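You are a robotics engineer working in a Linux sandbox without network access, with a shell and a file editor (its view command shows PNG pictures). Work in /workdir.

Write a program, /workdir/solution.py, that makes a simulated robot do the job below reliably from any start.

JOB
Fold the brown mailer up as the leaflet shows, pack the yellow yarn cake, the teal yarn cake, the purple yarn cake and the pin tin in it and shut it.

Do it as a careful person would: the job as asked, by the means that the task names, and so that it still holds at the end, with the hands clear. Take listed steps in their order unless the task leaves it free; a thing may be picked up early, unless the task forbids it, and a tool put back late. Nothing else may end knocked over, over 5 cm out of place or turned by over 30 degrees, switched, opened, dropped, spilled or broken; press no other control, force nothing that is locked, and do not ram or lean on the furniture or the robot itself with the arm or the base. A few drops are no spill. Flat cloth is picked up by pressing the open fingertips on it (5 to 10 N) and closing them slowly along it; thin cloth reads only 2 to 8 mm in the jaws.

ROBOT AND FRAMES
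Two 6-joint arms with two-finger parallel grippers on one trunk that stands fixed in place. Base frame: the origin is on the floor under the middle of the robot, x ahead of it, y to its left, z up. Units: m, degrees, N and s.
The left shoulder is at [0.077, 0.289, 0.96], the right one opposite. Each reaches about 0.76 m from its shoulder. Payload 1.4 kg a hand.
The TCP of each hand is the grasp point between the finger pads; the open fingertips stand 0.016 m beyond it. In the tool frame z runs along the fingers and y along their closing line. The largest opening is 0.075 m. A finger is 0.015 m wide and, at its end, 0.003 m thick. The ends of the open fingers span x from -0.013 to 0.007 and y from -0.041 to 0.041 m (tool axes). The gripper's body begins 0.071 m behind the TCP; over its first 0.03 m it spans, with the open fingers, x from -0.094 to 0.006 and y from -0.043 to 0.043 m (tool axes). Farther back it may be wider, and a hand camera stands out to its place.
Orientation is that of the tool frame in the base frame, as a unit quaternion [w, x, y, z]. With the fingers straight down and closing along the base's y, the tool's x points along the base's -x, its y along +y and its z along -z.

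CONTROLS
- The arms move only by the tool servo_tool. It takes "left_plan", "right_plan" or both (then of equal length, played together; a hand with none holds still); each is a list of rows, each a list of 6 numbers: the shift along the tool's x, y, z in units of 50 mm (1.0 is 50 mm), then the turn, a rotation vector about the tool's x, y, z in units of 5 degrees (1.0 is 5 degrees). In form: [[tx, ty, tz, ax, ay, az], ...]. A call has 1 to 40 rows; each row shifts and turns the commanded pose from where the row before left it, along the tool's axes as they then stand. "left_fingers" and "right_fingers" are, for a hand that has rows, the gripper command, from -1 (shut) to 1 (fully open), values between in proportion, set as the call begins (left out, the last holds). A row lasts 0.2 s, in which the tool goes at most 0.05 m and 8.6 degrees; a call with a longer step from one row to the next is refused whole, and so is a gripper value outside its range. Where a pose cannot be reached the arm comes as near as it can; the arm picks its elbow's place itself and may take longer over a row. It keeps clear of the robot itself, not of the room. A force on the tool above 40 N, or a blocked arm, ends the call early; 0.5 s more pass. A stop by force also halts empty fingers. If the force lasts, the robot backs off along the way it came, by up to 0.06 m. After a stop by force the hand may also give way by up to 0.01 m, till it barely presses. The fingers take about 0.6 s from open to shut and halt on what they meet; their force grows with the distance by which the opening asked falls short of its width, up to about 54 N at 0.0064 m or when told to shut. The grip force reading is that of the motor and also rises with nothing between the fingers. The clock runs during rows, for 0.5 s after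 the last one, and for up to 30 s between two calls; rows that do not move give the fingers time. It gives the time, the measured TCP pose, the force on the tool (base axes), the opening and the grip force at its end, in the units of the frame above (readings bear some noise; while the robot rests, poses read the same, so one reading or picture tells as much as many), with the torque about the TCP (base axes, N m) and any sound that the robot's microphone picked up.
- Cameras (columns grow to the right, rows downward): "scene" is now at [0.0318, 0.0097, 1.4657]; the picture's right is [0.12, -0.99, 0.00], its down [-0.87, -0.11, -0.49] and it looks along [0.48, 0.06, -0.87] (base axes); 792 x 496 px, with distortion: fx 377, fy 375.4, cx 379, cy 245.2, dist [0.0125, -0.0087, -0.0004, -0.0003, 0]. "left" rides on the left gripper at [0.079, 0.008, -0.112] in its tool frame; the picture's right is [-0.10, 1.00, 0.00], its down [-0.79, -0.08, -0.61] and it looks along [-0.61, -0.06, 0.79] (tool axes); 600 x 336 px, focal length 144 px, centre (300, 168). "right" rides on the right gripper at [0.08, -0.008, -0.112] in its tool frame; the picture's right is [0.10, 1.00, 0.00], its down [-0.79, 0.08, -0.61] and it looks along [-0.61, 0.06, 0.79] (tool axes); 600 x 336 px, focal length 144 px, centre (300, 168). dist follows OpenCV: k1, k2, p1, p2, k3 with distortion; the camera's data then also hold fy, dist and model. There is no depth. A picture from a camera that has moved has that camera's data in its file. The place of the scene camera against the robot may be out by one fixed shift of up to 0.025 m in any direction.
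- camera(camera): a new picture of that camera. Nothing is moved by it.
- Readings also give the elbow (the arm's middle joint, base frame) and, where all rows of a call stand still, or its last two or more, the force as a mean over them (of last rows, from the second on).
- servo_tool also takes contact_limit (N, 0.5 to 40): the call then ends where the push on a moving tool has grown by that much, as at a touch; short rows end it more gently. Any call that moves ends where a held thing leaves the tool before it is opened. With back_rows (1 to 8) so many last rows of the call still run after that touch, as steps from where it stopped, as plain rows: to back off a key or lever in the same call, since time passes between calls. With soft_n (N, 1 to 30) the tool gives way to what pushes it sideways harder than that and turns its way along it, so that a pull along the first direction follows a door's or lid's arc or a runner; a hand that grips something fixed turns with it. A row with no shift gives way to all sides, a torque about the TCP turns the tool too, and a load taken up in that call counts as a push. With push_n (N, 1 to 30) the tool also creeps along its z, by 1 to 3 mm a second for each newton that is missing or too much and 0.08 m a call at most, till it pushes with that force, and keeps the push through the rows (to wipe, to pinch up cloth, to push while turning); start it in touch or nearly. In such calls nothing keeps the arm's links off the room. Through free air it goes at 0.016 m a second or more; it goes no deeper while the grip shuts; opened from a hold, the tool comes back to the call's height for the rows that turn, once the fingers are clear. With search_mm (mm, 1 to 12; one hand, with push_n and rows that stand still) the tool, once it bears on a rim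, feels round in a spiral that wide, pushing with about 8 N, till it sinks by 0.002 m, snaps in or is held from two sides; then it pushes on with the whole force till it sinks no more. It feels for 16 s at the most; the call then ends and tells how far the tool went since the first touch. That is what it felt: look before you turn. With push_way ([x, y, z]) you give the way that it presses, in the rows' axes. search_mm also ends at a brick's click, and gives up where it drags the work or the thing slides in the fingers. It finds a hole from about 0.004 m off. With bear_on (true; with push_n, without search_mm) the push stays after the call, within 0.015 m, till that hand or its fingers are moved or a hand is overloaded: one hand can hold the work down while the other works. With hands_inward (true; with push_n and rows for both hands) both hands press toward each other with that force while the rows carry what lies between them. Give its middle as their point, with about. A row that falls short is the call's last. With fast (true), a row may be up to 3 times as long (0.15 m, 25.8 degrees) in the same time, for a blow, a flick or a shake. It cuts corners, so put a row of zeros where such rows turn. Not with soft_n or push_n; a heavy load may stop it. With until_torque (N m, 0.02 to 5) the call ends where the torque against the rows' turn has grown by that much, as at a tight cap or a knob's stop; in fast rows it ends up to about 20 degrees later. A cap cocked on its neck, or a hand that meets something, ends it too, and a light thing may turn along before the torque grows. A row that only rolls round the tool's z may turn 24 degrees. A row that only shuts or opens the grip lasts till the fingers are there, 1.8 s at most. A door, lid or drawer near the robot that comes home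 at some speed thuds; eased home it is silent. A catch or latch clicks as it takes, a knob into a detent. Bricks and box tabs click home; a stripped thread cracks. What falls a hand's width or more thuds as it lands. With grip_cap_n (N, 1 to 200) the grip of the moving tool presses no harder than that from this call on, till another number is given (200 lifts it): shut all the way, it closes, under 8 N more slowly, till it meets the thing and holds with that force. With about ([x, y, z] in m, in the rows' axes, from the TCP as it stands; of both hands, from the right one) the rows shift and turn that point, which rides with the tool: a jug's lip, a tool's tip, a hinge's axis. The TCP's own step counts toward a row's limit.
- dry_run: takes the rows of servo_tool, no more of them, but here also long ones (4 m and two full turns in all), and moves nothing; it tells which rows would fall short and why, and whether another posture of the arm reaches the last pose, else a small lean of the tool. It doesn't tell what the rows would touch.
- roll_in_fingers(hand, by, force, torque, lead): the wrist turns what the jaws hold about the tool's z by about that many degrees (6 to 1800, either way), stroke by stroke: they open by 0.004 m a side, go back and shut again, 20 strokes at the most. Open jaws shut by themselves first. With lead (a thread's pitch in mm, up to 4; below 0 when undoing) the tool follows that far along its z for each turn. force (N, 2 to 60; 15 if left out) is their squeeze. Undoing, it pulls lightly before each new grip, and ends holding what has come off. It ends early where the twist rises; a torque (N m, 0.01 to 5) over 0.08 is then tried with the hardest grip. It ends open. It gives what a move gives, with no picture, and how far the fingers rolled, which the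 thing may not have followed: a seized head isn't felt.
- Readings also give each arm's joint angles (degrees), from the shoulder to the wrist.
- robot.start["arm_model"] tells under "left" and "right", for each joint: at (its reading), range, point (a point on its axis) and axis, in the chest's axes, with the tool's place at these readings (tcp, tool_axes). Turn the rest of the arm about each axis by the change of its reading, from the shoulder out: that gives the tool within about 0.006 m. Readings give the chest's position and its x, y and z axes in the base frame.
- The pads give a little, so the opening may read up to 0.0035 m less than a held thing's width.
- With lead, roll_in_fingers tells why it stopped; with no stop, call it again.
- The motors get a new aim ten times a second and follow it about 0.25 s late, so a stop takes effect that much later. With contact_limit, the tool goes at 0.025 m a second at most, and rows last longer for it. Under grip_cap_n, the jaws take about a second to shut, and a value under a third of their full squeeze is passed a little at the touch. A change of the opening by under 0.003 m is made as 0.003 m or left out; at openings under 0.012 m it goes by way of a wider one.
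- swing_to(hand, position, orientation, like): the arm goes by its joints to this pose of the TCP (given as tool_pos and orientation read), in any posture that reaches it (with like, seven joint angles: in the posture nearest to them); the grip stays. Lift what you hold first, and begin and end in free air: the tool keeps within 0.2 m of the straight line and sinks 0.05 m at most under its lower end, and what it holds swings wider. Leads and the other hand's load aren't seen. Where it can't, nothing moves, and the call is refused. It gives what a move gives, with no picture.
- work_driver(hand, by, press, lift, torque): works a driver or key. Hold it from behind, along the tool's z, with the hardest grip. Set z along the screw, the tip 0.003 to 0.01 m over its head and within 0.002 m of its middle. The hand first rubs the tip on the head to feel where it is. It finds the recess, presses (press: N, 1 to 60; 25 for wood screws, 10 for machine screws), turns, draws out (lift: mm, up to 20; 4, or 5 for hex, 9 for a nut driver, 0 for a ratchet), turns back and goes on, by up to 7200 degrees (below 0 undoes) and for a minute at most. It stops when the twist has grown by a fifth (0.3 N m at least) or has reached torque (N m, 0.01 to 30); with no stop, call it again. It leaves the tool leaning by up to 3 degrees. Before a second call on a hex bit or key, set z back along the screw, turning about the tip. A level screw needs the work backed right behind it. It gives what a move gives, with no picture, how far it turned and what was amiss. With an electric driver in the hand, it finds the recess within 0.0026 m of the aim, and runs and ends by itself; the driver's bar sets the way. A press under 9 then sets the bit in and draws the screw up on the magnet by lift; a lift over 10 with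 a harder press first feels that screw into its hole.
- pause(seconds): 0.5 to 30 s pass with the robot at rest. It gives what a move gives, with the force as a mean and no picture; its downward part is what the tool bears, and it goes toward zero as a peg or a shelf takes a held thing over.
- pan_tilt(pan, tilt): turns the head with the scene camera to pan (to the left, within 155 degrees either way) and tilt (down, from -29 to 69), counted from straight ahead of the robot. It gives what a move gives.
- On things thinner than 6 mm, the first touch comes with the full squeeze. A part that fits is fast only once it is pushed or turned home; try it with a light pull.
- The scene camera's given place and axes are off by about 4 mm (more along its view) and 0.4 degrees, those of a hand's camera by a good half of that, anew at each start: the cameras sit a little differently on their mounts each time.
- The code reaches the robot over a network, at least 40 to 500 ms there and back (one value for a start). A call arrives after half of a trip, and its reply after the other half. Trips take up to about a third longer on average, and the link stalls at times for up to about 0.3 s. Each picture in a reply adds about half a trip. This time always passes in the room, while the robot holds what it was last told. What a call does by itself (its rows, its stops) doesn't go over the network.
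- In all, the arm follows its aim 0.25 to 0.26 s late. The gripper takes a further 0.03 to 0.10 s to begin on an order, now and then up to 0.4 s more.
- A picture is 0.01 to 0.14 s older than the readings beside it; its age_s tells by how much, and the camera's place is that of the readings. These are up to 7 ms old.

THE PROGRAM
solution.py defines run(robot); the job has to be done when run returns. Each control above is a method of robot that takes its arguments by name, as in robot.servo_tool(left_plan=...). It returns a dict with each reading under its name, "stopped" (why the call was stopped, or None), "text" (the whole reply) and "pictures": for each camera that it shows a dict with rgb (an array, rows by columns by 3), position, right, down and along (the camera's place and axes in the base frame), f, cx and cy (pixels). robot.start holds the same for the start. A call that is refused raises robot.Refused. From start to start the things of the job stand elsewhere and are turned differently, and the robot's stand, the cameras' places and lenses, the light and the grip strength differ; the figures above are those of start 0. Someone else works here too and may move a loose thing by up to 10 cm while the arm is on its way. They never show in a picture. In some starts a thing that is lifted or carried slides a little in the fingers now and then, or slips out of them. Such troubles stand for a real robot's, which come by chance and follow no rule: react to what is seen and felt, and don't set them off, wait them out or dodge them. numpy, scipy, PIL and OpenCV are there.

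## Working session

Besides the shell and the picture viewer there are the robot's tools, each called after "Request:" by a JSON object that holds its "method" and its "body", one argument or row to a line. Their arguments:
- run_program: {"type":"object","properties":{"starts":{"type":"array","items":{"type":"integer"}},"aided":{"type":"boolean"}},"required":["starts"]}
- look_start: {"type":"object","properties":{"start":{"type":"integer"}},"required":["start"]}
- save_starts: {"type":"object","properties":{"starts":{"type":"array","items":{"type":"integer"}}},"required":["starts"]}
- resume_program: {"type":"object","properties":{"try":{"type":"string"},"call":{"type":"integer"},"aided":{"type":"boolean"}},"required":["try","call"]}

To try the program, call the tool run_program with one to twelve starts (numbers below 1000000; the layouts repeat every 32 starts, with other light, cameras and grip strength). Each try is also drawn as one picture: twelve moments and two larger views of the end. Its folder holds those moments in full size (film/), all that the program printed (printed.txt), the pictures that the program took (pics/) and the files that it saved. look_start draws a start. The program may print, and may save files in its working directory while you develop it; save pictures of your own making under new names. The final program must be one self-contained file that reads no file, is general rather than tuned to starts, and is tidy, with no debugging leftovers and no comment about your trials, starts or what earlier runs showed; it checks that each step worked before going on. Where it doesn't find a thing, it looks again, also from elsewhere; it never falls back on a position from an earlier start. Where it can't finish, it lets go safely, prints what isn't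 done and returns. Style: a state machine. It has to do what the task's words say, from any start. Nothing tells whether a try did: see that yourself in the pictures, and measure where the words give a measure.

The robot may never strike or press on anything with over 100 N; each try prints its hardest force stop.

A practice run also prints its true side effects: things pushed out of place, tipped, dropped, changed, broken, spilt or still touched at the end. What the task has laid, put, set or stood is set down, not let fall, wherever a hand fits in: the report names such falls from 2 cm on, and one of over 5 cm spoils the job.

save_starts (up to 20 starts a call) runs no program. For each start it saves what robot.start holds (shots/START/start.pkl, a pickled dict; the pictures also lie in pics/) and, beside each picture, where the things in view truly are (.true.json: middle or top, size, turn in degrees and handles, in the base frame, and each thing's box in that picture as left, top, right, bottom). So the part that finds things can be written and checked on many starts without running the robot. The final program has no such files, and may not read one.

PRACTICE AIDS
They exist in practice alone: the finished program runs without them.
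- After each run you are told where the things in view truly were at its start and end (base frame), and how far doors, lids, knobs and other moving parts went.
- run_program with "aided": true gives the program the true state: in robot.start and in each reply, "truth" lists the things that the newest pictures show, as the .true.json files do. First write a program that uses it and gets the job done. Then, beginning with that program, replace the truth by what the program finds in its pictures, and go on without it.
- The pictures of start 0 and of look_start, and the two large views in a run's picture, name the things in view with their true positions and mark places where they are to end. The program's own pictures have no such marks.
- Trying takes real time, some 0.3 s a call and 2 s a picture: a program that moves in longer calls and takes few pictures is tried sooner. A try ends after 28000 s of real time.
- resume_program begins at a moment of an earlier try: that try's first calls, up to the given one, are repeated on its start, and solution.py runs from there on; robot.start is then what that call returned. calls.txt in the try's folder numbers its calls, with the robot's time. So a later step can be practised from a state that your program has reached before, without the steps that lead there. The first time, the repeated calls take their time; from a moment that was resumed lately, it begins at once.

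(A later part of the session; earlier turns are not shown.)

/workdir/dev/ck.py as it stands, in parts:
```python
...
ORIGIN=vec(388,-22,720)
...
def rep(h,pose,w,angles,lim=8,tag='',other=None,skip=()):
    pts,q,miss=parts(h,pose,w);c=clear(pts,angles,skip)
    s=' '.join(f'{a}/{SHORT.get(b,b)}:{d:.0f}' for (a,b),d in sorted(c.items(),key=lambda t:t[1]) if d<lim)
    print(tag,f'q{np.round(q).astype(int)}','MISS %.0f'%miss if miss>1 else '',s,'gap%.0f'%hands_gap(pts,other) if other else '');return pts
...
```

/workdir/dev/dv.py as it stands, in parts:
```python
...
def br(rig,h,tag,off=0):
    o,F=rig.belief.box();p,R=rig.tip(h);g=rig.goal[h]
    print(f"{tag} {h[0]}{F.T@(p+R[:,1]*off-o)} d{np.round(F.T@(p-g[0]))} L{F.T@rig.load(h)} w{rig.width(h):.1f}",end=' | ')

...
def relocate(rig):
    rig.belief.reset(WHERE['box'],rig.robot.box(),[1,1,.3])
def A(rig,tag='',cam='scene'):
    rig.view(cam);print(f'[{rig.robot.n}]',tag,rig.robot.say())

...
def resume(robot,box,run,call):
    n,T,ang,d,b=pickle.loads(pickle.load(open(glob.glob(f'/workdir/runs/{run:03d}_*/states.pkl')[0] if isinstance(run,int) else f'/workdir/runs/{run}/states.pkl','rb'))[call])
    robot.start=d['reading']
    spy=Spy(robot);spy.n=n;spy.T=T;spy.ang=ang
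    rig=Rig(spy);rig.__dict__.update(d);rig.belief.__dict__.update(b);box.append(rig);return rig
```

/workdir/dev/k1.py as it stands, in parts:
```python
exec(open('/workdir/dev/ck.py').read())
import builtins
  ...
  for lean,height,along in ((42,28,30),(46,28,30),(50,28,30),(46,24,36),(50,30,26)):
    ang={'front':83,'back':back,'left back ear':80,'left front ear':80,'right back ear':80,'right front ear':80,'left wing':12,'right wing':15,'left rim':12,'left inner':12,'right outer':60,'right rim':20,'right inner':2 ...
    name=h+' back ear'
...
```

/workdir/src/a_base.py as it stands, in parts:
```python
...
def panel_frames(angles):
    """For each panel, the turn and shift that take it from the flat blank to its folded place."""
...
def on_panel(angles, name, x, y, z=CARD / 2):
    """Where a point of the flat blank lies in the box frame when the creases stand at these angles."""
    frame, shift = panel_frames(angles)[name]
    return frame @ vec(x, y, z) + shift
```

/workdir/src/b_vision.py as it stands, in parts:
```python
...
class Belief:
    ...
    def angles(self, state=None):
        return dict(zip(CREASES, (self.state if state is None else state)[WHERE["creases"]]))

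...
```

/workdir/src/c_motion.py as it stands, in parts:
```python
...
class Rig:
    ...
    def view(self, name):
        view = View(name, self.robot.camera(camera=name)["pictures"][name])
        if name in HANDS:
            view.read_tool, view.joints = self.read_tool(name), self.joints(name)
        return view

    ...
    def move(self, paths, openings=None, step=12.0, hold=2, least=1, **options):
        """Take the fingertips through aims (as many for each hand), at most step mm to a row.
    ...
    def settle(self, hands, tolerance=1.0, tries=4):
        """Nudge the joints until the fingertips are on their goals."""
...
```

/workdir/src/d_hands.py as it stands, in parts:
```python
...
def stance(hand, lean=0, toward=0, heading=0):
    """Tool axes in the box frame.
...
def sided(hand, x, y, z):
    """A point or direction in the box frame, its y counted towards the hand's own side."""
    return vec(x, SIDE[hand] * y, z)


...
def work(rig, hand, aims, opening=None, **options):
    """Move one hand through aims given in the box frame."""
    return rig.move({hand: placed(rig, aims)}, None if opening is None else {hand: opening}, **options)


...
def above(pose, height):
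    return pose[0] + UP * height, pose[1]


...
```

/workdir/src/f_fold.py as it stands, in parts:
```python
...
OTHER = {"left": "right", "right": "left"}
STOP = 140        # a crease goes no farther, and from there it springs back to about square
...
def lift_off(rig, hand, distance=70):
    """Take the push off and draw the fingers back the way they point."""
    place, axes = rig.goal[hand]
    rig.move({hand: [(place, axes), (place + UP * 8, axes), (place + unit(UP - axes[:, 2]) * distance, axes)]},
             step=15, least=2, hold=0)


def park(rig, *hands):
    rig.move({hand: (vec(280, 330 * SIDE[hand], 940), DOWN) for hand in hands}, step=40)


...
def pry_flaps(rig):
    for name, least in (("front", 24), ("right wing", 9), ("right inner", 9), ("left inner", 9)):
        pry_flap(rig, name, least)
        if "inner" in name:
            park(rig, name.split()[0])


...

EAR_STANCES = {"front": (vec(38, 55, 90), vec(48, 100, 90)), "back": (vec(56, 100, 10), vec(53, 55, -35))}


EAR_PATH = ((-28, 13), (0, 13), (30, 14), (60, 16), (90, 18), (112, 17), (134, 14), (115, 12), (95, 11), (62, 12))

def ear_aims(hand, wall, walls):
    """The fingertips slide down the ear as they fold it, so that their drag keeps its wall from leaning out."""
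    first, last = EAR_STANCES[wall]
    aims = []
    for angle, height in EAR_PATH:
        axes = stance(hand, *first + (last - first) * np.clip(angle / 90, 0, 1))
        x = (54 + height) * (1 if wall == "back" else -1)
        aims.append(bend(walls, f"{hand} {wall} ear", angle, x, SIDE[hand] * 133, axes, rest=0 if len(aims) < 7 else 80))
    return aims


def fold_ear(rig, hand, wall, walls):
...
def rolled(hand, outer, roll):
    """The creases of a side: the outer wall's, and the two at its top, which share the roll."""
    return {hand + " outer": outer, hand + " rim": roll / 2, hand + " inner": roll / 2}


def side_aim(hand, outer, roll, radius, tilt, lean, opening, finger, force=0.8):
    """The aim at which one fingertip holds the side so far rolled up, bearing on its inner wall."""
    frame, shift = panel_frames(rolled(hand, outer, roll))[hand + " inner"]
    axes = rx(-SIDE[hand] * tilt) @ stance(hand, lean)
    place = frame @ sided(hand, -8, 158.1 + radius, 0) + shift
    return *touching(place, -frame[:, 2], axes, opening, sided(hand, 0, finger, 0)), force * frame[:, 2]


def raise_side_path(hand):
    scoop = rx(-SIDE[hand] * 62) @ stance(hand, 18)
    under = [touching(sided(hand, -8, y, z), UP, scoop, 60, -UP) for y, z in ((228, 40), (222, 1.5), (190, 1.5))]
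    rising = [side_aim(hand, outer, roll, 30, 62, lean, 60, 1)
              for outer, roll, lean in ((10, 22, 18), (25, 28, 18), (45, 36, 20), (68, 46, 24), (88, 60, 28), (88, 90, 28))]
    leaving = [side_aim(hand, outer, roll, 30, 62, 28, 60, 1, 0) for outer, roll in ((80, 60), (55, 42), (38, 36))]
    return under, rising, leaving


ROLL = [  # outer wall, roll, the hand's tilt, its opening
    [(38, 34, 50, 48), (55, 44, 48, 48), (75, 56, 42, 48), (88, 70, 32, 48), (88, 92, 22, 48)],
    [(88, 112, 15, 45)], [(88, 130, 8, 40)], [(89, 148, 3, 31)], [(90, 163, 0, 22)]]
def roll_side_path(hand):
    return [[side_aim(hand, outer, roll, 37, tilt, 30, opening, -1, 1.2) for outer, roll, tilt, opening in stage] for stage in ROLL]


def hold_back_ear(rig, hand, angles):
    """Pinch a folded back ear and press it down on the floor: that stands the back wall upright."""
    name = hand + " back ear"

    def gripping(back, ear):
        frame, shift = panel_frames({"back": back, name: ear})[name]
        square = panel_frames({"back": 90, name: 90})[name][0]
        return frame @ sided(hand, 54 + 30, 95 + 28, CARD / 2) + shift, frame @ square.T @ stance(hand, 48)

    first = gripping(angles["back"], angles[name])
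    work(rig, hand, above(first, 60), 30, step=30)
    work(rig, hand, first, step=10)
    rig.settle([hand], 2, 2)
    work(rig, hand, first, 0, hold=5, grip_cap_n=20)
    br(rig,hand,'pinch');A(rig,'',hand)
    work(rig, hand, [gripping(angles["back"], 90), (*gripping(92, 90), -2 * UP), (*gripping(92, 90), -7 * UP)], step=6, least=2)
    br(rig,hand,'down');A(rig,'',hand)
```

View /workdir/dev/m.png

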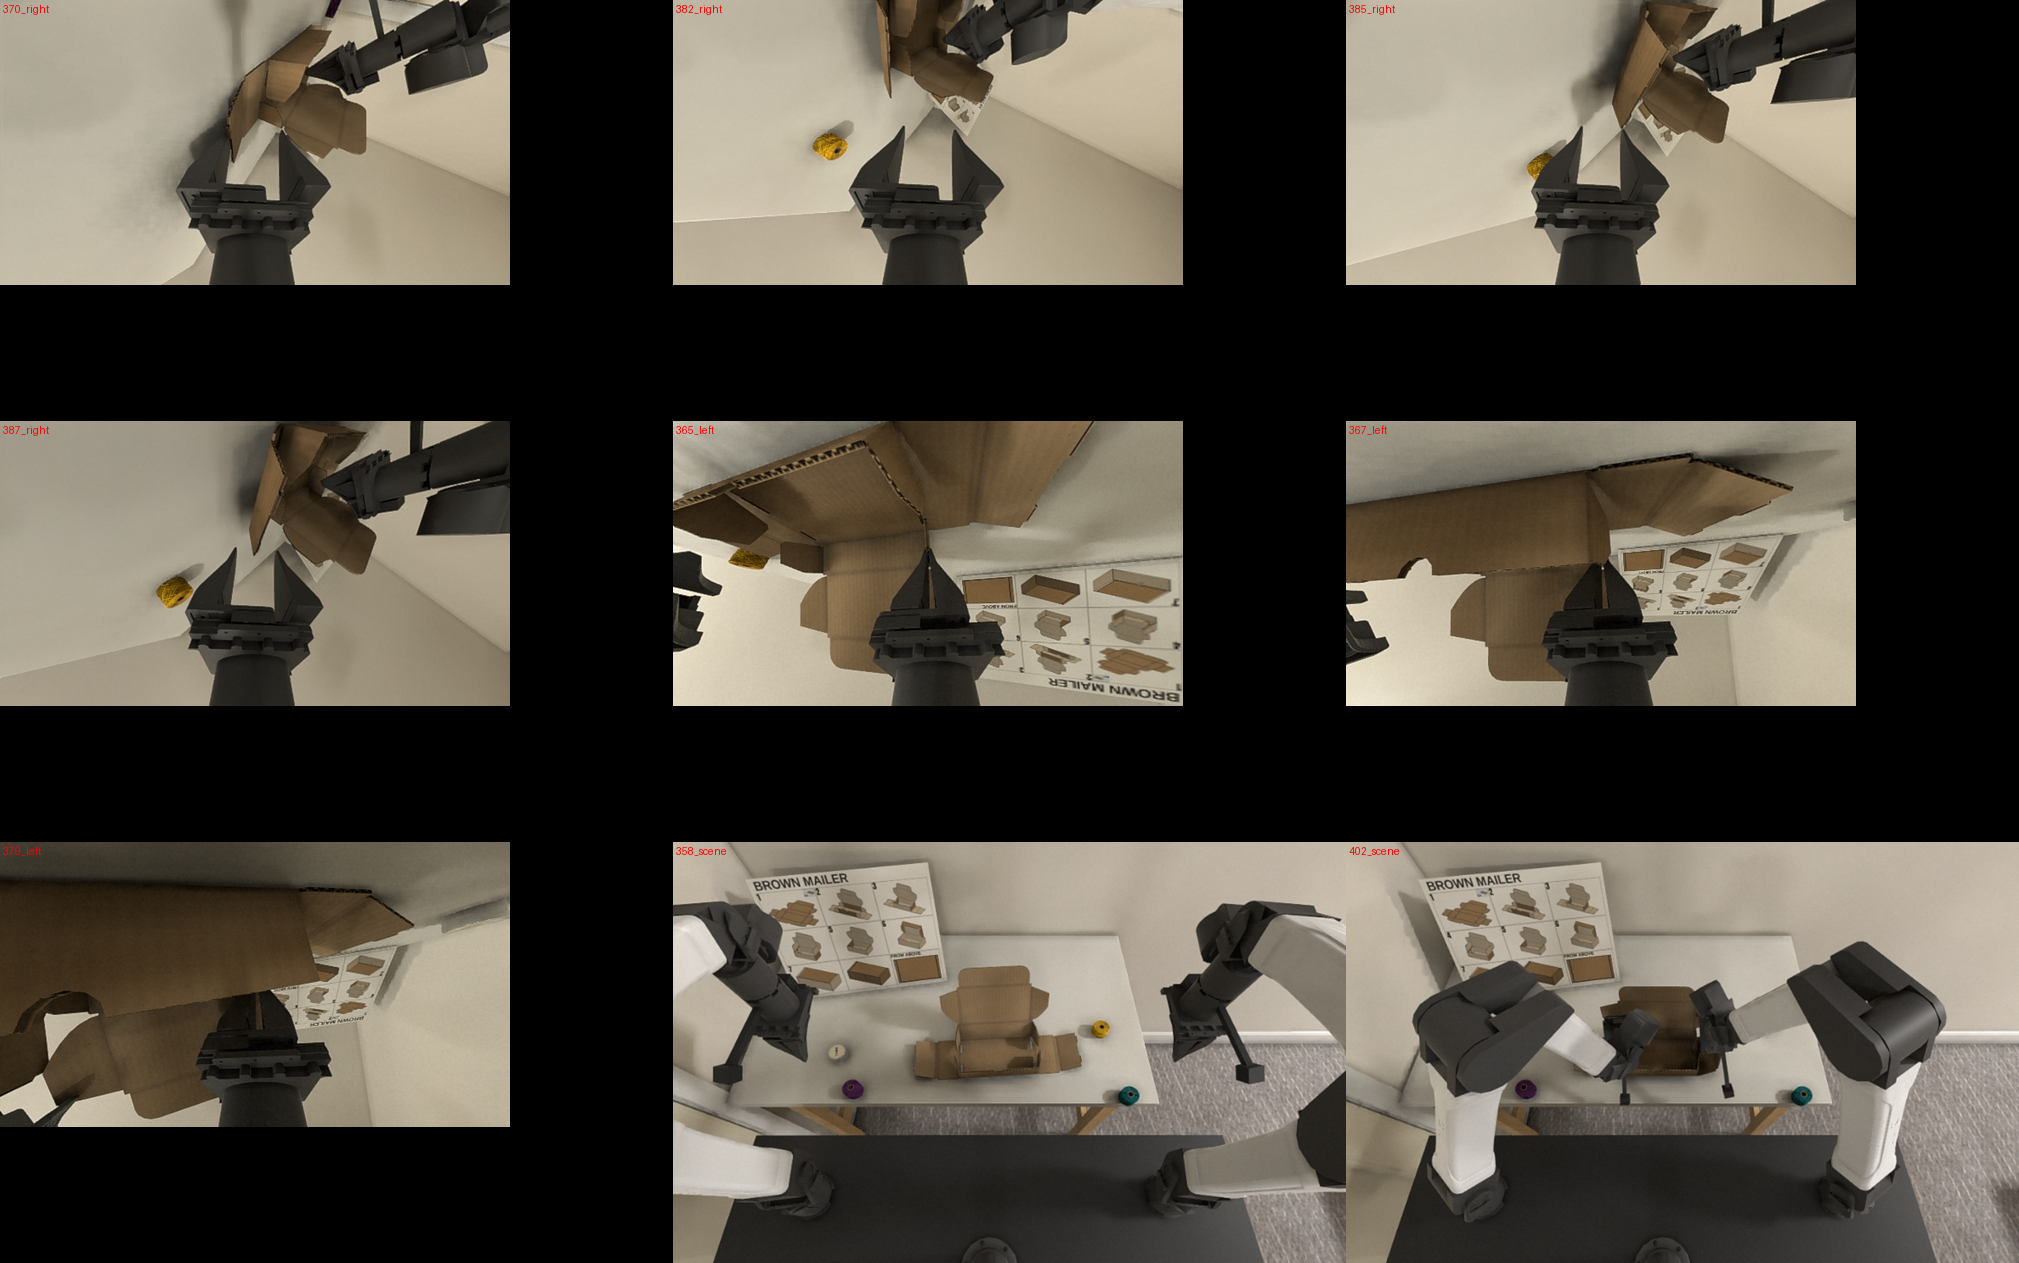

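```bash
cd /workdir; python3 - <<'E'
s=open('src/f_fold.py').read()
s=s.replace('''EAR_STANCES =''','''def front_grip(hand, angle):
    return on_panel({"front": angle}, "front", -84, SIDE[hand] * 38), ry(angle - 90) @ stance(hand, 35, 90, 90)


def hold_front(rig, hand, rest):
    """Pinch the front wall and press it on the table: that holds the mailer and keeps the wall from sagging."""
    grip = front_grip(hand, rest)
    work(rig, hand, above(grip, 55), 28, step=30)
    work(rig, hand, grip, step=10)
    rig.settle([hand], 1, 3)
    work(rig, hand, grip, 0, hold=7, grip_cap_n=20)
    br(rig,hand,'pinch');A(rig,'',hand)
    work(rig, hand, (*front_grip(hand, 87), -8 * UP), least=3)
    br(rig,hand,'down');A(rig,'',hand)


def let_go(rig, hand, opening=30):
    """Take the push off, open the fingers and draw them back."""
    rig.move({hand: rig.tip(hand)}, least=3, hold=1)
    rig.move({hand: rig.goal[hand]}, {hand: opening}, hold=3, grip_cap_n=200)
    lift_off(rig, hand)


EAR_STANCES =''')
s=s.replace("EAR_PATH = ((-28, 13), (0, 13), (30, 14), (60, 16), (90, 18), (112, 17), (134, 14), (115, 12), (95, 11), (62, 12))",
"EAR_PATH = ((-28, 18), (0, 18), (30, 18), (60, 18), (90, 18), (112, 18), (STOP, 17), (115, 16), (95, 16), (62, 16))")
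s=s.replace("SIDE[hand] * 133, axes, rest=0 if len(aims) < 7 else 80))","SIDE[hand] * 133, axes, 0 if len(aims) < 7 else 80,\n                         2 if wall == 'front' and angle == STOP else 0))")
s=s.replace("side_aim(hand, outer, roll, 37, tilt, 30, opening, -1, 1.2)","side_aim(hand, outer, roll, 37, tilt, 42, opening, -1, 1.2)")
s=s.replace("sided(hand, -8, 158.1 + radius, 0)","sided(hand, 0, 158.1 + radius, 0)").replace("sided(hand, -8, y, z), UP, scoop","sided(hand, 0, y, z), UP, scoop")
open('src/f_fold.py','w').write(s)
E
cat > dev/k2.py <<'E'
exec(open('/workdir/dev/ck.py').read())
ORIGIN[:]=(396,-15,720)
for h in HANDS:
  o=OTHER[h]
  ang={'front':86,'back':72,'right inner':20,'left inner':20,'right wing':14}
  P=rep(o,front_grip(o,87),3,ang,12,'hold',skip=('front',))
  for wall in ('back','front'):
    for (a,hh),aim in zip(EAR_PATH[:7],ear_aims(h,wall,ang)):
      rep(h,aim[:2],0,{**ang,f'{h} {wall} ear':a},6,f'{h} {wall} {a}',P,skip=(('tip',f'{h} {wall} ear'),))
h='right';o='left'
base={'front':85,'back':92,'right front ear':90,'right back ear':90,'left front ear':85,'left back ear':90,'right wing':14,'left outer':42,'left rim':5,'left inner':25}
fr,sh=panel_frames(base)['left back ear']
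P=rep(o,(fr@sided(o,84,123,1.5)+sh,stance(o,48)),3,base,12,'hold',skip=('left back ear',))
for st,ps in zip(ROLL,roll_side_path(h)):
    for s,p in zip(st,ps): rep(h,p[:2],s[3],{**base,**rolled(h,*s[:2])},8,f'roll {s}',P,skip=(('tip','right inner'),))
rep(h,(sided(h,0,94.8,20),stance(h,42)),10,{**base,**rolled(h,90,180)},8,'crimp',P)
E
python3 dev/k2.py
```

```text
hold q[ 33  28 129   0  63 -52]   
left back -28 q[ 6 76 56 55 34 -8]  fing/Lbe:1 gap195
left back 0 q[ 5 71 64 52 34 -9]  fing/Lbe:0 gap193
left back 30 q[ 4 55 98 14 36 16]  fing/Lbe:3 gap178
left back 60 q[  6  46 121 -19  44  40]   gap156
left back 90 q[ 12  42 135 -42  57  61]   gap128
left back 112 q[ 15  43 134 -43  59  63]   gap112
left back 140 q[ 18  45 131 -42  61  65]   gap97
left front -28 q[ 36  22 156 -34  78 -50]  fing/Lfe:1 gap85
left front 0 q[ 32  22 153 -31  76 -54]  fing/Lfe:2 gap92
left front 30 q[ 23  25 145 -21  61 -59]  fing/Lfe:0 gap102
left front 60 q[ 18  31 132  -4  50 -64]  fing/Lfe:3 gap104
left front 90 q[ 18  40 114  18  43 -68]  fing/Lfe:3 gap92
left front 112 q[ 20  40 114  15  43 -65]  fing/Lfe:3 gap77
left front 140 q[ 23  40 115  11  44 -61]  fing/Lfe:3 gap60
hold q[ 38  30 125   0  65 -48]   
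right back -28 q[  2  77  53  61  35 -14]  fing/Rbe:1 gap195
right back 0 q[  1  73  61  58  35 -15]  fing/Rbe:0 gap193
right back 30 q[ 0 56 96 21 35  9]  fing/Rbe:3 gap178
right back 60 q[  2  46 121 -13  41  34]   gap156
right back 90 q[  7  42 136 -39  54  56]   gap128
right back 112 q[ 10  42 136 -41  56  59]   gap112
right back 140 q[ 13  44 133 -41  57  61]  body/Rw:4 gap97
right front -28 q[ 29  20 159 -34  75 -56]  fing/Rfe:1 gap85
right front 0 q[ 25  21 156 -31  72 -59]  fing/Rfe:2 gap92
right front 30 q[ 17  24 147 -18  58 -65]  fing/Rfe:0 gap102
right front 60 q[ 13  30 132   1  48 -70]  fing/Rfe:3 gap104
right front 90 q[ 13  39 114  23  42 -75]  fing/Rfe:3 gap92
right front 112 q[ 15  40 114  20  42 -72]  fing/Rfe:3 gap77
right front 140 q[ 18  39 117  15  43 -68]  fing/Rfe:3 gap60
hold q[ 41  33 131 -24 119  30]  fing/Lfe:8 body/Li:8 fing/lid:12 fing/Lw:12 
roll (38, 34, 50, 48) q[ -4  35 155 -62  52  36]  fing/Ri:4 gap205
roll (55, 44, 48, 48) q[  4  28 156 -59  59  39]   gap175
roll (75, 56, 42, 48) q[ 15  23 154 -52  72  41]   gap135
roll (88, 70, 32, 48) q[ 24  21 150 -42  85  39]  tip/Ro:3 tip/Rr:5 gap110
roll (88, 92, 22, 48) q[ 30  22 145 -33  95  36]  tip/Ro:2 fing/Ro:6 tip/Rr:6 fing/Rr:6 tip/Rfe:8 gap103
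roll (88, 112, 15, 45) q[ 33  24 142 -29 102  34]  tip/Ro:1 fing/Ro:3 tip/Rr:5 fing/Rr:6 tip/Rfe:6 gap96
roll (88, 130, 8, 40) q[ 36  26 139 -24 108  33]  tip/Ro:1 fing/Ro:2 fing/Rr:4 tip/Rr:5 tip/Rfe:6 tip/Rbe:7 fing/Rfe:7 gap84
roll (89, 148, 3, 31) q[ 38  28 136 -21 112  31]  tip/Ro:0 fing/Ro:1 fing/Rr:3 tip/Rfe:4 tip/Rbe:5 fing/Rfe:5 fing/Ri:6 tip/Rr:7 gap72
roll (90, 163, 0, 22) q[ 38  30 135 -20 115  31]  fing/Ro:0 tip/Ro:0 fing/Rr:1 fing/Ri:4 tip/Rfe:4 tip/Rbe:4 fing/Rfe:4 gap67
crimp q[ 38  30 136 -22 114  30]  fing/Ro:0 tip/Ro:0 tip/Ri:0 fing/Ri:0 fing/Rr:1 tip/Rfe:3 tip/Rbe:3 fing/Rfe:3 fing/Rbe:8 gap73
```

```bash
cd /workdir; cat >> src/f_fold.py <<'E'


def raise_side(rig, hand, most=88):
    under, rising, leaving = raise_side_path(hand, most)
    work(rig, hand, under[0], 60, step=30)
    work(rig, hand, under[1], step=10)
    work(rig, hand, under[2], step=6)
    work(rig, hand, rising, step=8, hold=20)
    br(rig,hand,'raised');A(rig,'',hand);A(rig,'',OTHER[hand])
    work(rig, hand, leaving, step=10)
    lift_off(rig, hand)
E
python3 - <<'E'
s=open('/workdir/src/f_fold.py').read()
s=s.replace("def raise_side_path(hand):","def raise_side_path(hand, most=88):")
s=s.replace("(68, 46, 24), (88, 60, 28), (88, 90, 28))]","(68, 46, 24), (most, 56, 28))]")
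s=s.replace("((80, 60), (55, 42), (38, 36))]","((68, 46), (50, 38), (30, 30))]")
open('/workdir/src/f_fold.py','w').write(s)
E
cat > solution.py <<'E'
exec(open('/workdir/dev/dv.py').read())
@dev
def run(robot,box):
    rig=resume(robot,box,61,259);relocate(rig)
    for h in ('right','left'):
        o=OTHER[h]
        hold_front(rig,o,rig.robot.ang['front']);relocate(rig)
        for wall in ('back','front'):
            walls={'front':87,'back':rig.robot.ang['back']}
            fold_ear(rig,h,wall,walls);A(rig,wall,h)
        if h=='left': raise_side(rig,h,76)
        let_go(rig,o);park(rig,*HANDS);A(rig,h,h);A(rig);relocate(rig)
    hold_front(rig,'left',rig.robot.ang['front']);relocate(rig)
    raise_side(rig,'right')
    let_go(rig,'left');A(rig,'','left');park(rig,*HANDS);A(rig)
E
```

```text
(no output)
```

Request:
{"method": "resume_program", "body": {
  "try": "061_start12",
  "call": 259,
  "aided": true
}}

```text
start 12: the program ran to its end; ended at 782 s after 89 calls; force stops 0; side effects: none; picture: runs/065_start12/film.png
truly, at the start (base frame, m): brown mailer middle [0.384, -0.015, 0.721], turned -78.0 degrees; yellow yarn cake middle [0.503, -0.303, 0.734], turned 29.0 degrees; brown mailer inside top [0.388, -0.015, 0.723], turned -78.0 degrees; teal yarn cake middle [0.309, -0.266, 0.734], turned -35.0 degrees; purple yarn cake middle [0.41, 0.251, 0.734], turned -152.0 degrees; pin tin middle [0.492, 0.182, 0.73], turned 15.0 degrees; brown mailer right front ear middle [0.33, -0.147, 0.721], turned to -0.0 degrees (shut 90.0, open 0.0); brown mailer right wall top middle [0.415, -0.167, 0.721], turned to 0.0 degrees (shut 90.0, open 0.0); brown mailer right inner wall middle [0.421, -0.196, 0.721], turned to 0.0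 degrees (shut 90.0, open 0.0); brown mailer right outer wall middle [0.409, -0.138, 0.721], turned to -0.0 degrees (shut 90.0, open 0.0); brown mailer right back ear middle [0.485, -0.116, 0.721], turned to 0.0 degrees (shut 90.0, open 0.0); brown mailer front wall middle [0.305, -0.031, 0.721], turned to 0.0 degrees (shut 90.0, open 0.0); brown mailer back wall middle [0.463, 0.001, 0.721], turned to -0.0 degrees (shut 90.0, open 0.0); brown mailer right lid wing middle [0.562, -0.087, 0.721], turned to 0.0 degrees (shut 90.0, open 0.0); brown mailer lid middle [0.54, 0.016, 0.721], turned to -0.0 degrees (shut 90.0, open 0.0); brown mailer left front ear middle [0.283, 0.085, 0.721], turned to -0.0 degrees (shut 90.0, open 0.0)
truly, at the end (base frame, m): brown mailer middle [0.402, -0.016, 0.721], turned -86.0 degrees; yellow yarn cake middle [0.486, -0.268, 0.734], turned 27.0 degrees; brown mailer inside top [0.406, -0.016, 0.723], turned -86.0 degrees; teal yarn cake middle [0.284, -0.328, 0.734], turned -35.0 degrees; purple yarn cake middle [0.301, 0.33, 0.734], turned -152.0 degrees; pin tin middle [0.401, 0.39, 0.73], turned 14.0 degrees; brown mailer right inner wall middle [0.412, -0.161, 0.792], turned to 20.8 degrees (shut 90.0, open 0.0); brown mailer left inner wall middle [0.391, 0.131, 0.789], turned to 25.1 degrees (shut 90.0, open 0.0); brown mailer right wall top middle [0.412, -0.151, 0.765], turned to 1.4 degrees (shut 90.0, open 0.0); brown mailer left wall top middle [0.392, 0.121, 0.762], turned to 1.4 degrees (shut 90.0, open 0.0); brown mailer right front ear middle [0.376, -0.112, 0.748], turned to 94.3 degrees (shut 90.0, open 0.0); brown mailer right outer wall middle [0.41, -0.132, 0.742], turned to 50.1 degrees (shut 90.0, open 0.0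); brown mailer left outer wall middle [0.393, 0.1, 0.74], turned to 45.3 degrees (shut 90.0, open 0.0); brown mailer right lid wing middle [0.497, -0.115, 0.823], turned to 14.4 degrees (shut 90.0, open 0.0); brown mailer left front ear middle [0.362, 0.076, 0.748], turned to 90.6 degrees (shut 90.0, open 0.0); brown mailer left lid wing middle [0.486, 0.096, 0.821], turned to 0.0 degrees (shut 90.0, open 0.0)
truly, parts that move: brown mailer right front ear turns from 90 (shut) to 0 (open) degrees: -0 at the start, -10.7 to 162.1 on the way, 94.3 at the end; brown mailer right wall top turns from 90 (shut) to 0 (open) degrees: 0 at the start, -0.2 to 12.1 on the way, 1.4 at the end; brown mailer right inner wall turns from 90 (shut) to 0 (open) degrees: 0 at the start, 0 to 38.7 on the way, 20.8 at the end; brown mailer right outer wall turns from 90 (shut) to 0 (open) degrees: -0 at the start, -0 to 90.7 on the way, 50.1 at the end; brown mailer right back ear turns from 90 (shut) to 0 (open) degrees: 0 at the start, -0.9 to 140.5 on the way, 81.1 at the end; brown mailer front wall turns from 90 (shut) to 0 (open) degrees: 0 at the start, 0 to 86.9 on the way, 85.4 at the end; brown mailer back wall turns from 90 (shut) to 0 (open) degrees: -0 at the start, -0 to 74 on the way, 68.9 at the end; brown mailer right lid wing turns from 90 (shut) to 0 (open) degrees: 0 at the start, 0 to 14.5 on the way, 14.4 at the end
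 L[-0.4  1.4 -6.1] w2.8 | [268]  box[397. -15.   4.] z2 t0 front:86 back:74 Li:24 Lfe:-11 Lbe:-1 Rfe:-11
[271] ear box[397. -15.   4.] z1 t0 front:86 back:69 Lfe:-11 Ri:19 Rfe:-11 Rbe:140 Rw:14
  lag -0.8 [ 0.9  1.1 -0.4]
[275] back box[397. -15.   4.] z2 t0 front:87 back:69 Lfe:-11 Ri:19 Rfe:-11 Rbe:81 Rw:14
[278] ear box[397. -14.   4.] z2 t0 front:87 back:69 Lfe:-11 Ri:19 Rfe:162 Rbe:81
  lag -14.8 [-0.5  0.   0.1]
[282] front box[397. -14.   4.] z2 t0 front:87 back:69 Lfe:-11 Ri:19 Rfe:94 Rbe:81 Rw:14
[287] right box[397. -14.   4.] z1 t0 Li:24 Lfe:-11 Ri:19 Rfe:94 Rw:14
[288]  box[397. -14.   4.] z1 t0 Li:24 Lfe:-11 Ri:19 Rfe:94 Rw:14
pinch r[-56.5 -39.   30.5] d[-1. -1. -1.] L[-0.1 -0.   0.6] w2.8 | [293]  box[397. -14.   4.] z2 t0 front:86 back:69 Lfe:-11 Ri:19 Rfe:94 Rbe:81 Rw:14
down r[-57.9 -41.7  28.2] d[-2. -4. -3.] L[-0.5 -0.2 -7. ] w2.8 | [295]  box[397. -15.   4.] z1 t0 front:86 back:69 Lfe:-11 Ri:19 Rfe:94 Rbe:81 Rw:14
[298] ear box[397. -15.   4.] z1 t0 front:86 back:69 Lfe:-11 Lbe:147 Rfe:94 Rbe:81
  lag -1.8 [-0.9  1.9  2. ]
[302] back box[397. -15.   4.] z1 t0 front:87 Li:24 Lfe:-11 Lbe:82 Rfe:94 Rbe:81
[305] ear box[397. -15.   4.] z1 t0 front:87 Li:24 Lfe:163 Lbe:82 Rfe:94 Rbe:81
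  lag -11.9 [-0.5 -0.9 -0.2]
[309] front box[397. -15.   4.] z1 t0 front:87 Li:24 Lfe:91 Lbe:82 Rfe:94 Rbe:81
raised l[ -2.1  76.8 110.4] d[-2. -1. -3.] L[-0.3  0.7  0.1] w60.2 | [315]  box[397. -15.   4.] z1 t0 front:87 Lo:83 Lr:7 Li:38 Lfe:91 Lbe:86 Rfe:94 Rbe:81
[316]  box[397. -15.   4.] z1 t0 front:87 Lo:83 Lr:7 Li:38 Lfe:91 Lbe:86 Rfe:94 Rbe:81
[323] left box[397. -15.   4.] z1 t0 Lo:46 Lr:1 Li:25 Lfe:91 Ri:19 Rfe:94 Rw:14
[324]  box[397. -15.   4.] z1 t0 Lo:46 Lr:1 Li:25 Lfe:91 Ri:19 Rfe:94 Rw:14
pinch l[-54.   35.9  32.3] d[ 2. -2.  1.] L[-0.2  0.3 -0. ] w2.8 | [331]  box[399. -15.   4.] z2 t0 front:86 back:69 Lo:45 Lr:1 Li:25 Lfe:91 Lbe:82 Rfe:94
down l[-56.3  36.7  30.2] d[-1. -1. -1.] L[-0.5  1.4 -6.3] w2.8 | [333]  box[399. -15.   4.] z2 t0 front:86 back:69 Lo:45 Lr:1 Li:25 Lfe:91 Lbe:82 Rfe:94
raised r[ -2.3 -62.1 107.4] d[-2. -1. -3.] L[ 1.4  2.  -0.2] w59.8 | [339]  box[399. -15.   4.] z1 t0 front:86 Lo:45 Lr:1 Lfe:91 Ro:91 Rr:12 Ri:39 Rfe:94 Rbe:92 Rw:14
[340]  box[399. -15.   4.] z1 t0 front:86 Lo:45 Lr:1 Lfe:91 Ro:91 Rr:12 Ri:39 Rfe:94 Rbe:92 Rw:14
[346]  box[402. -16.   4.] z1 t0 front:85 Lo:45 Lr:1 Li:25 Lfe:91 Lbe:82 Ro:50 Rr:1 Ri:21 Rw:14
[348]  box[402. -16.   4.] z1 t0 Lo:45 Lr:1 Li:25 Lfe:91 Ro:50 Rr:1 Ri:21 Rfe:94 Rw:14
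END call 348
```

```bash
cd /workdir; sed -i "s/2 if wall == 'front' and angle == STOP else 0/1 if wall == 'front' and angle == STOP else 0/" src/f_fold.py
cat > solution.py <<'E'
exec(open('/workdir/dev/dv.py').read())
@dev
def run(robot,box):
    rig=resume(robot,box,65,348);relocate(rig)
    h='right';o=OTHER[h]
    hold_back_ear(rig,o,rig.robot.ang);relocate(rig)
    P=roll_side_path(h)
    work(rig,h,(P[0][0][0]-P[0][0][1][:,2]*40,P[0][0][1]),48,step=30)
    for st,ps in zip(ROLL,P):
        for s,p in zip(st,ps): work(rig,h,p,s[3],step=8,hold=1);br(rig,h,s[:2]);A(rig,'',h)
    rig.view('scene');rig.view(o)
    p=(sided(h,0,94.8,20),stance(h,42))
    work(rig,h,p,0,grip_cap_n=15,hold=8);br(rig,h,'crimp');A(rig,'',h);rig.view('scene')
    work(rig,h,p,40,grip_cap_n=200,hold=4);A(rig,'open',h)
    lift_off(rig,h);A(rig,'end',h);A(rig,'end',o)
E
```

```text
(no output)
```

Request:
{"method": "resume_program", "body": {
  "try": "065_start12",
  "call": 348,
  "aided": true
}}

```text
start 12: the program ran to its end; ended at 832 s after 37 calls; force stops 0; side effects: yarn box left back ear is still touched; yarn box right inner is still touched; picture: runs/066_start12/film.png
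truly, at the start (base frame, m): brown mailer middle [0.384, -0.015, 0.721], turned -78.0 degrees; yellow yarn cake middle [0.503, -0.303, 0.734], turned 29.0 degrees; brown mailer inside top [0.388, -0.015, 0.723], turned -78.0 degrees; teal yarn cake middle [0.309, -0.266, 0.734], turned -35.0 degrees; purple yarn cake middle [0.41, 0.251, 0.734], turned -152.0 degrees; pin tin middle [0.492, 0.182, 0.73], turned 15.0 degrees; brown mailer right front ear middle [0.33, -0.147, 0.721], turned to -0.0 degrees (shut 90.0, open 0.0); brown mailer right wall top middle [0.415, -0.167, 0.721], turned to 0.0 degrees (shut 90.0, open 0.0); brown mailer right inner wall middle [0.421, -0.196, 0.721], turned to 0.0 degrees (shut 90.0, open 0.0); brown mailer right outer wall middle [0.409, -0.138, 0.721], turned to -0.0 degrees (shut 90.0, open 0.0); brown mailer right back ear middle [0.485, -0.116, 0.721], turned to 0.0 degrees (shut 90.0, open 0.0); brown mailer front wall middle [0.305, -0.031, 0.721], turned to 0.0 degrees (shut 90.0, open 0.0); brown mailer back wall middle [0.463, 0.001, 0.721], turned to -0.0 degrees (shut 90.0, open 0.0); brown mailer right lid wing middle [0.562, -0.087, 0.721], turned to 0.0 degrees (shut 90.0, open 0.0); brown mailer lid middle [0.54, 0.016, 0.721], turned to -0.0 degrees (shut 90.0, open 0.0); brown mailer left front ear middle [0.283, 0.085, 0.721], turned to -0.0 degrees (shut 90.0, open 0.0)
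truly, at the end (base frame, m): brown mailer middle [0.39, 0.022, 0.721], turned -95.0 degrees; yellow yarn cake middle [0.486, -0.268, 0.734], turned 27.0 degrees; brown mailer inside top [0.394, 0.022, 0.723], turned -95.0 degrees; teal yarn cake middle [0.284, -0.328, 0.734], turned -35.0 degrees; purple yarn cake middle [0.301, 0.33, 0.734], turned -152.0 degrees; pin tin middle [0.401, 0.39, 0.73], turned 14.0 degrees; brown mailer left back ear middle [0.428, 0.108, 0.746], turned to 105.1 degrees (shut 90.0, open 0.0); brown mailer right inner wall middle [0.379, -0.11, 0.79], turned to 55.5 degrees (shut 90.0, open 0.0); brown mailer left outer wall middle [0.4, 0.139, 0.74], turned to 44.2 degrees (shut 90.0, open 0.0); brown mailer left front ear middle [0.366, 0.119, 0.748], turned to 90.3 degrees (shut 90.0, open 0.0); brown mailer right wall top middle [0.378, -0.115, 0.762], turned to 2.4 degrees (shut 90.0, open 0.0); brown mailer left wall top middle [0.402, 0.161, 0.761], turned to 1.2 degrees (shut 90.0, open 0.0); brown mailer right lid wing middle [0.426, -0.087, 0.828], turned to 15.7 degrees (shut 90.0, open 0.0); brown mailer left inner wall middle [0.403, 0.172, 0.788], turned to 24.9 degrees (shut 90.0, open 0.0); brown mailer left lid wing middle [0.45, 0.124, 0.828], turned to 0.0 degrees (shut 90.0, open 0.0); brown mailer right outer wall middle [0.38, -0.094, 0.741], turned to 46.2 degrees (shut 90.0, open 0.0)
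truly, parts that move: brown mailer right front ear turns from 90 (shut) to 0 (open) degrees: -0 at the start, -10.7 to 162.1 on the way, 94.1 at the end; brown mailer right wall top turns from 90 (shut) to 0 (open) degrees: 0 at the start, -0.2 to 14.3 on the way, 2.4 at the end; brown mailer right inner wall turns from 90 (shut) to 0 (open) degrees: 0 at the start, 0 to 89.3 on the way, 55.5 at the end; brown mailer right outer wall turns from 90 (shut) to 0 (open) degrees: -0 at the start, -0 to 90.7 on the way, 46.2 at the end; brown mailer right back ear turns from 90 (shut) to 0 (open) degrees: 0 at the start, -0.9 to 140.5 on the way, 87.6 at the end; brown mailer front wall turns from 90 (shut) to 0 (open) degrees: 0 at the start, 0 to 86.9 on the way, 85.3 at the end; brown mailer back wall turns from 90 (shut) to 0 (open) degrees: -0 at the start, -0 to 92.6 on the way, 92.6 at the end; brown mailer right lid wing turns from 90 (shut) to 0 (open) degrees: 0 at the start, 0 to 34.7 on the way, 15.7 at the end
pinch l[39.  98.  38.8] d[ 0. -1. -1.] L[-0.4  0.3  0.8] w2.4 | [354]  box[402. -17.   4.] z1 t0 front:85 back:69 Lo:45 Lr:1 Li:25 Lfe:91 Lbe:82
down l[21.2 91.6 27. ] d[-4. -3. -4.] L[ 1.   0.4 -7.5] w2.4 | [356]  box[404. -20.   6.] z1 t0 front:85 back:93 Lo:45 Lr:1 Li:25 Lfe:91 Lbe:88
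(38, 34) r[  -1.6 -171.7   56.5] d[-2.  5.  3.] L[ 0.6  0.4 -0.3] w47.9 | [359]  box[404. -20.   6.] z1 t0 Lo:45 Lr:1 Li:25 Lfe:91 Lbe:88 Ro:48 Rr:1 Ri:21 Rfe:94
(55, 44) r[   0.5 -150.6   70.5] d[ 0. -3.  0.] L[ 2.3  3.7 -1.9] w47.6 | [361]  box[404. -20.   6.] z1 t0 Lo:45 Lr:1 Li:25 Lfe:91 Lbe:88 Ro:62 Rr:1 Ri:21 Rw:14
(75, 56) r[  10.9 -133.8   72.6] d[ 11. -24.  -2.] L[ 5.6 10.1 -7. ] w47.3 | [363]  box[409.  -4.   8.] z1 t0 Lo:45 Lr:1 Li:25 Lfe:91 Lbe:89 Ro:65 Ri:16 Rw:19
(88, 70) r[   6.8 -115.4   63.8] d[  7. -29.  -2.] L[ 12.1  12.9 -16.2] w47.3 | [365]  box[407.  14.   5.] z1 t0 Lo:45 Lr:1 Li:25 Lfe:90 Lbe:95 Ro:64 Rr:1 Ri:20 Rw:26
(88, 92) r[  11.7 -113.8   57.7] d[ 12. -32.   2.] L[  7.5   8.7 -12.7] w47.3 | [367]  box[407.  22.   5.] z1 t0 Lo:45 Lr:1 Li:25 Lfe:90 Lbe:98 Ro:54 Rr:8 Ri:36 Rw:35
(88, 112) r[  12.4 -118.6   51.3] d[ 12. -38.   6.] L[ 2.4  6.8 -6.8] w43.4 | [369]  box[407.  22.   5.] z1 t0 Lo:45 Lr:1 Li:25 Lfe:90 Lbe:98 Ro:44 Rr:14 Ri:50 Rfe:94
(88, 130) r[  12.5 -122.8   44.3] d[ 12. -40.   8.] L[-0.4  6.4 -3.8] w38.8 | [371]  box[407.  22.   5.] z1 t0 Lo:45 Lr:1 Li:25 Lfe:90 Lbe:98 Ro:33 Rr:14 Ri:70 Rfe:94
(89, 148) r[  11.8 -123.7   36.5] d[ 12. -38.   9.] L[-0.9  5.8 -3.9] w30.4 | [373]  box[407.  22.   5.] z1 t0 Lo:45 Lr:1 Li:25 Lfe:90 Lbe:98 Ro:27 Rr:12 Ri:83 Rfe:94
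(90, 163) r[  10.5 -123.7   29.5] d[ 10. -35.   8.] L[-3.3  5.1  0.3] w21.7 | [375]  box[407.  21.   5.] z1 t0 Lo:45 Lr:1 Li:25 Lfe:90 Lbe:98 Ro:25 Rr:10 Ri:89 Rfe:94 Rbe:88
crimp r[   9.  -113.    26.5] d[  9. -18.   7.] L[ 0.7  3.9 -3.3] w0.0 | [379]  box[406.  19.   4.] z1 t0 Lo:45 Lr:1 Li:25 Lfe:90 Lbe:97 Ro:37 Rr:6 Ri:81 Rfe:94 Rbe:88
[382] open box[406.  22.   4.] z1 t0 Lo:45 Lr:1 Li:25 Lfe:90 Lbe:98 Ro:32 Rr:10 Ri:87 Rbe:88
[384] end box[390.  22.  -5.] z1 t0 Lo:44 Lr:1 Li:25 Lfe:90 Lbe:105 Ro:46 Rr:2 Ri:56 Rw:16
[385] end box[390.  22.  -5.] z1 t0 Lo:44 Lr:1 Li:25 Lfe:90 Lbe:105 Ro:46 Rr:2 Ri:56 Rw:16
END call 385
```

```bash
cd /workdir; python3 - <<'E'
s=open('/workdir/src/f_fold.py').read()
a=s.index("def hold_back_ear");b=s.index("def raise_side(")
s=s[:a]+'''def ear_grip(hand, back, ear=90):
    name = hand + " back ear"
    frame, shift = panel_frames({"back": back, name: ear})[name]
    square = panel_frames({"back": 90, name: 90})[name][0]
    return frame @ sided(hand, 54 + 30, 95 + 28, CARD / 2) + shift, frame @ square.T @ stance(hand, 48)


def hold_back_ear(rig, hand, angles):
    """Pinch a folded back ear and press down on it: that holds the mailer and sets the back wall's angle."""
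    first = ear_grip(hand, angles["back"], angles[hand + " back ear"])
    work(rig, hand, above(first, 60), 30, step=30)
    work(rig, hand, first, step=10)
    rig.settle([hand], 2, 2)
    work(rig, hand, first, 0, hold=7, grip_cap_n=30)
    br(rig,hand,'pinch');A(rig,'',hand)
    work(rig, hand, [(*ear_grip(hand, 78), -UP), (*ear_grip(hand, 78), -7 * UP)], step=6, least=2)
    br(rig,hand,'down');A(rig,'',hand)


'''+s[b:]
open('/workdir/src/f_fold.py','w').write(s)
E
cat > solution.py <<'E'
exec(open('/workdir/dev/dv.py').read())
@dev
def run(robot,box):
    rig=resume(robot,box,65,348);relocate(rig)
    h='right';o=OTHER[h]
    hold_back_ear(rig,o,rig.robot.ang);relocate(rig)
    P=roll_side_path(h)
    work(rig,h,(P[0][0][0]-P[0][0][1][:,2]*40,P[0][0][1]),48,step=30)
    for i,(st,ps) in enumerate(zip(ROLL,P)):
        if i==2: work(rig,o,(*ear_grip(o,89),-7*UP),least=3);br(rig,o,'upright');A(rig,'',o)
        for s,p in zip(st,ps): work(rig,h,p,s[3],step=8,hold=1);br(rig,h,s[:2]);A(rig,'',h)
    rig.view('scene');rig.view(o)
    p=(sided(h,0,94.8,20),stance(h,42))
    work(rig,h,p,0,grip_cap_n=15,hold=8);br(rig,h,'crimp');A(rig,'',h);rig.view('scene')
    work(rig,h,p,40,grip_cap_n=200,hold=4);A(rig,'open',h)
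    lift_off(rig,h);A(rig,'end',h);A(rig,'end',o)
E
```

```text
(no output)
```

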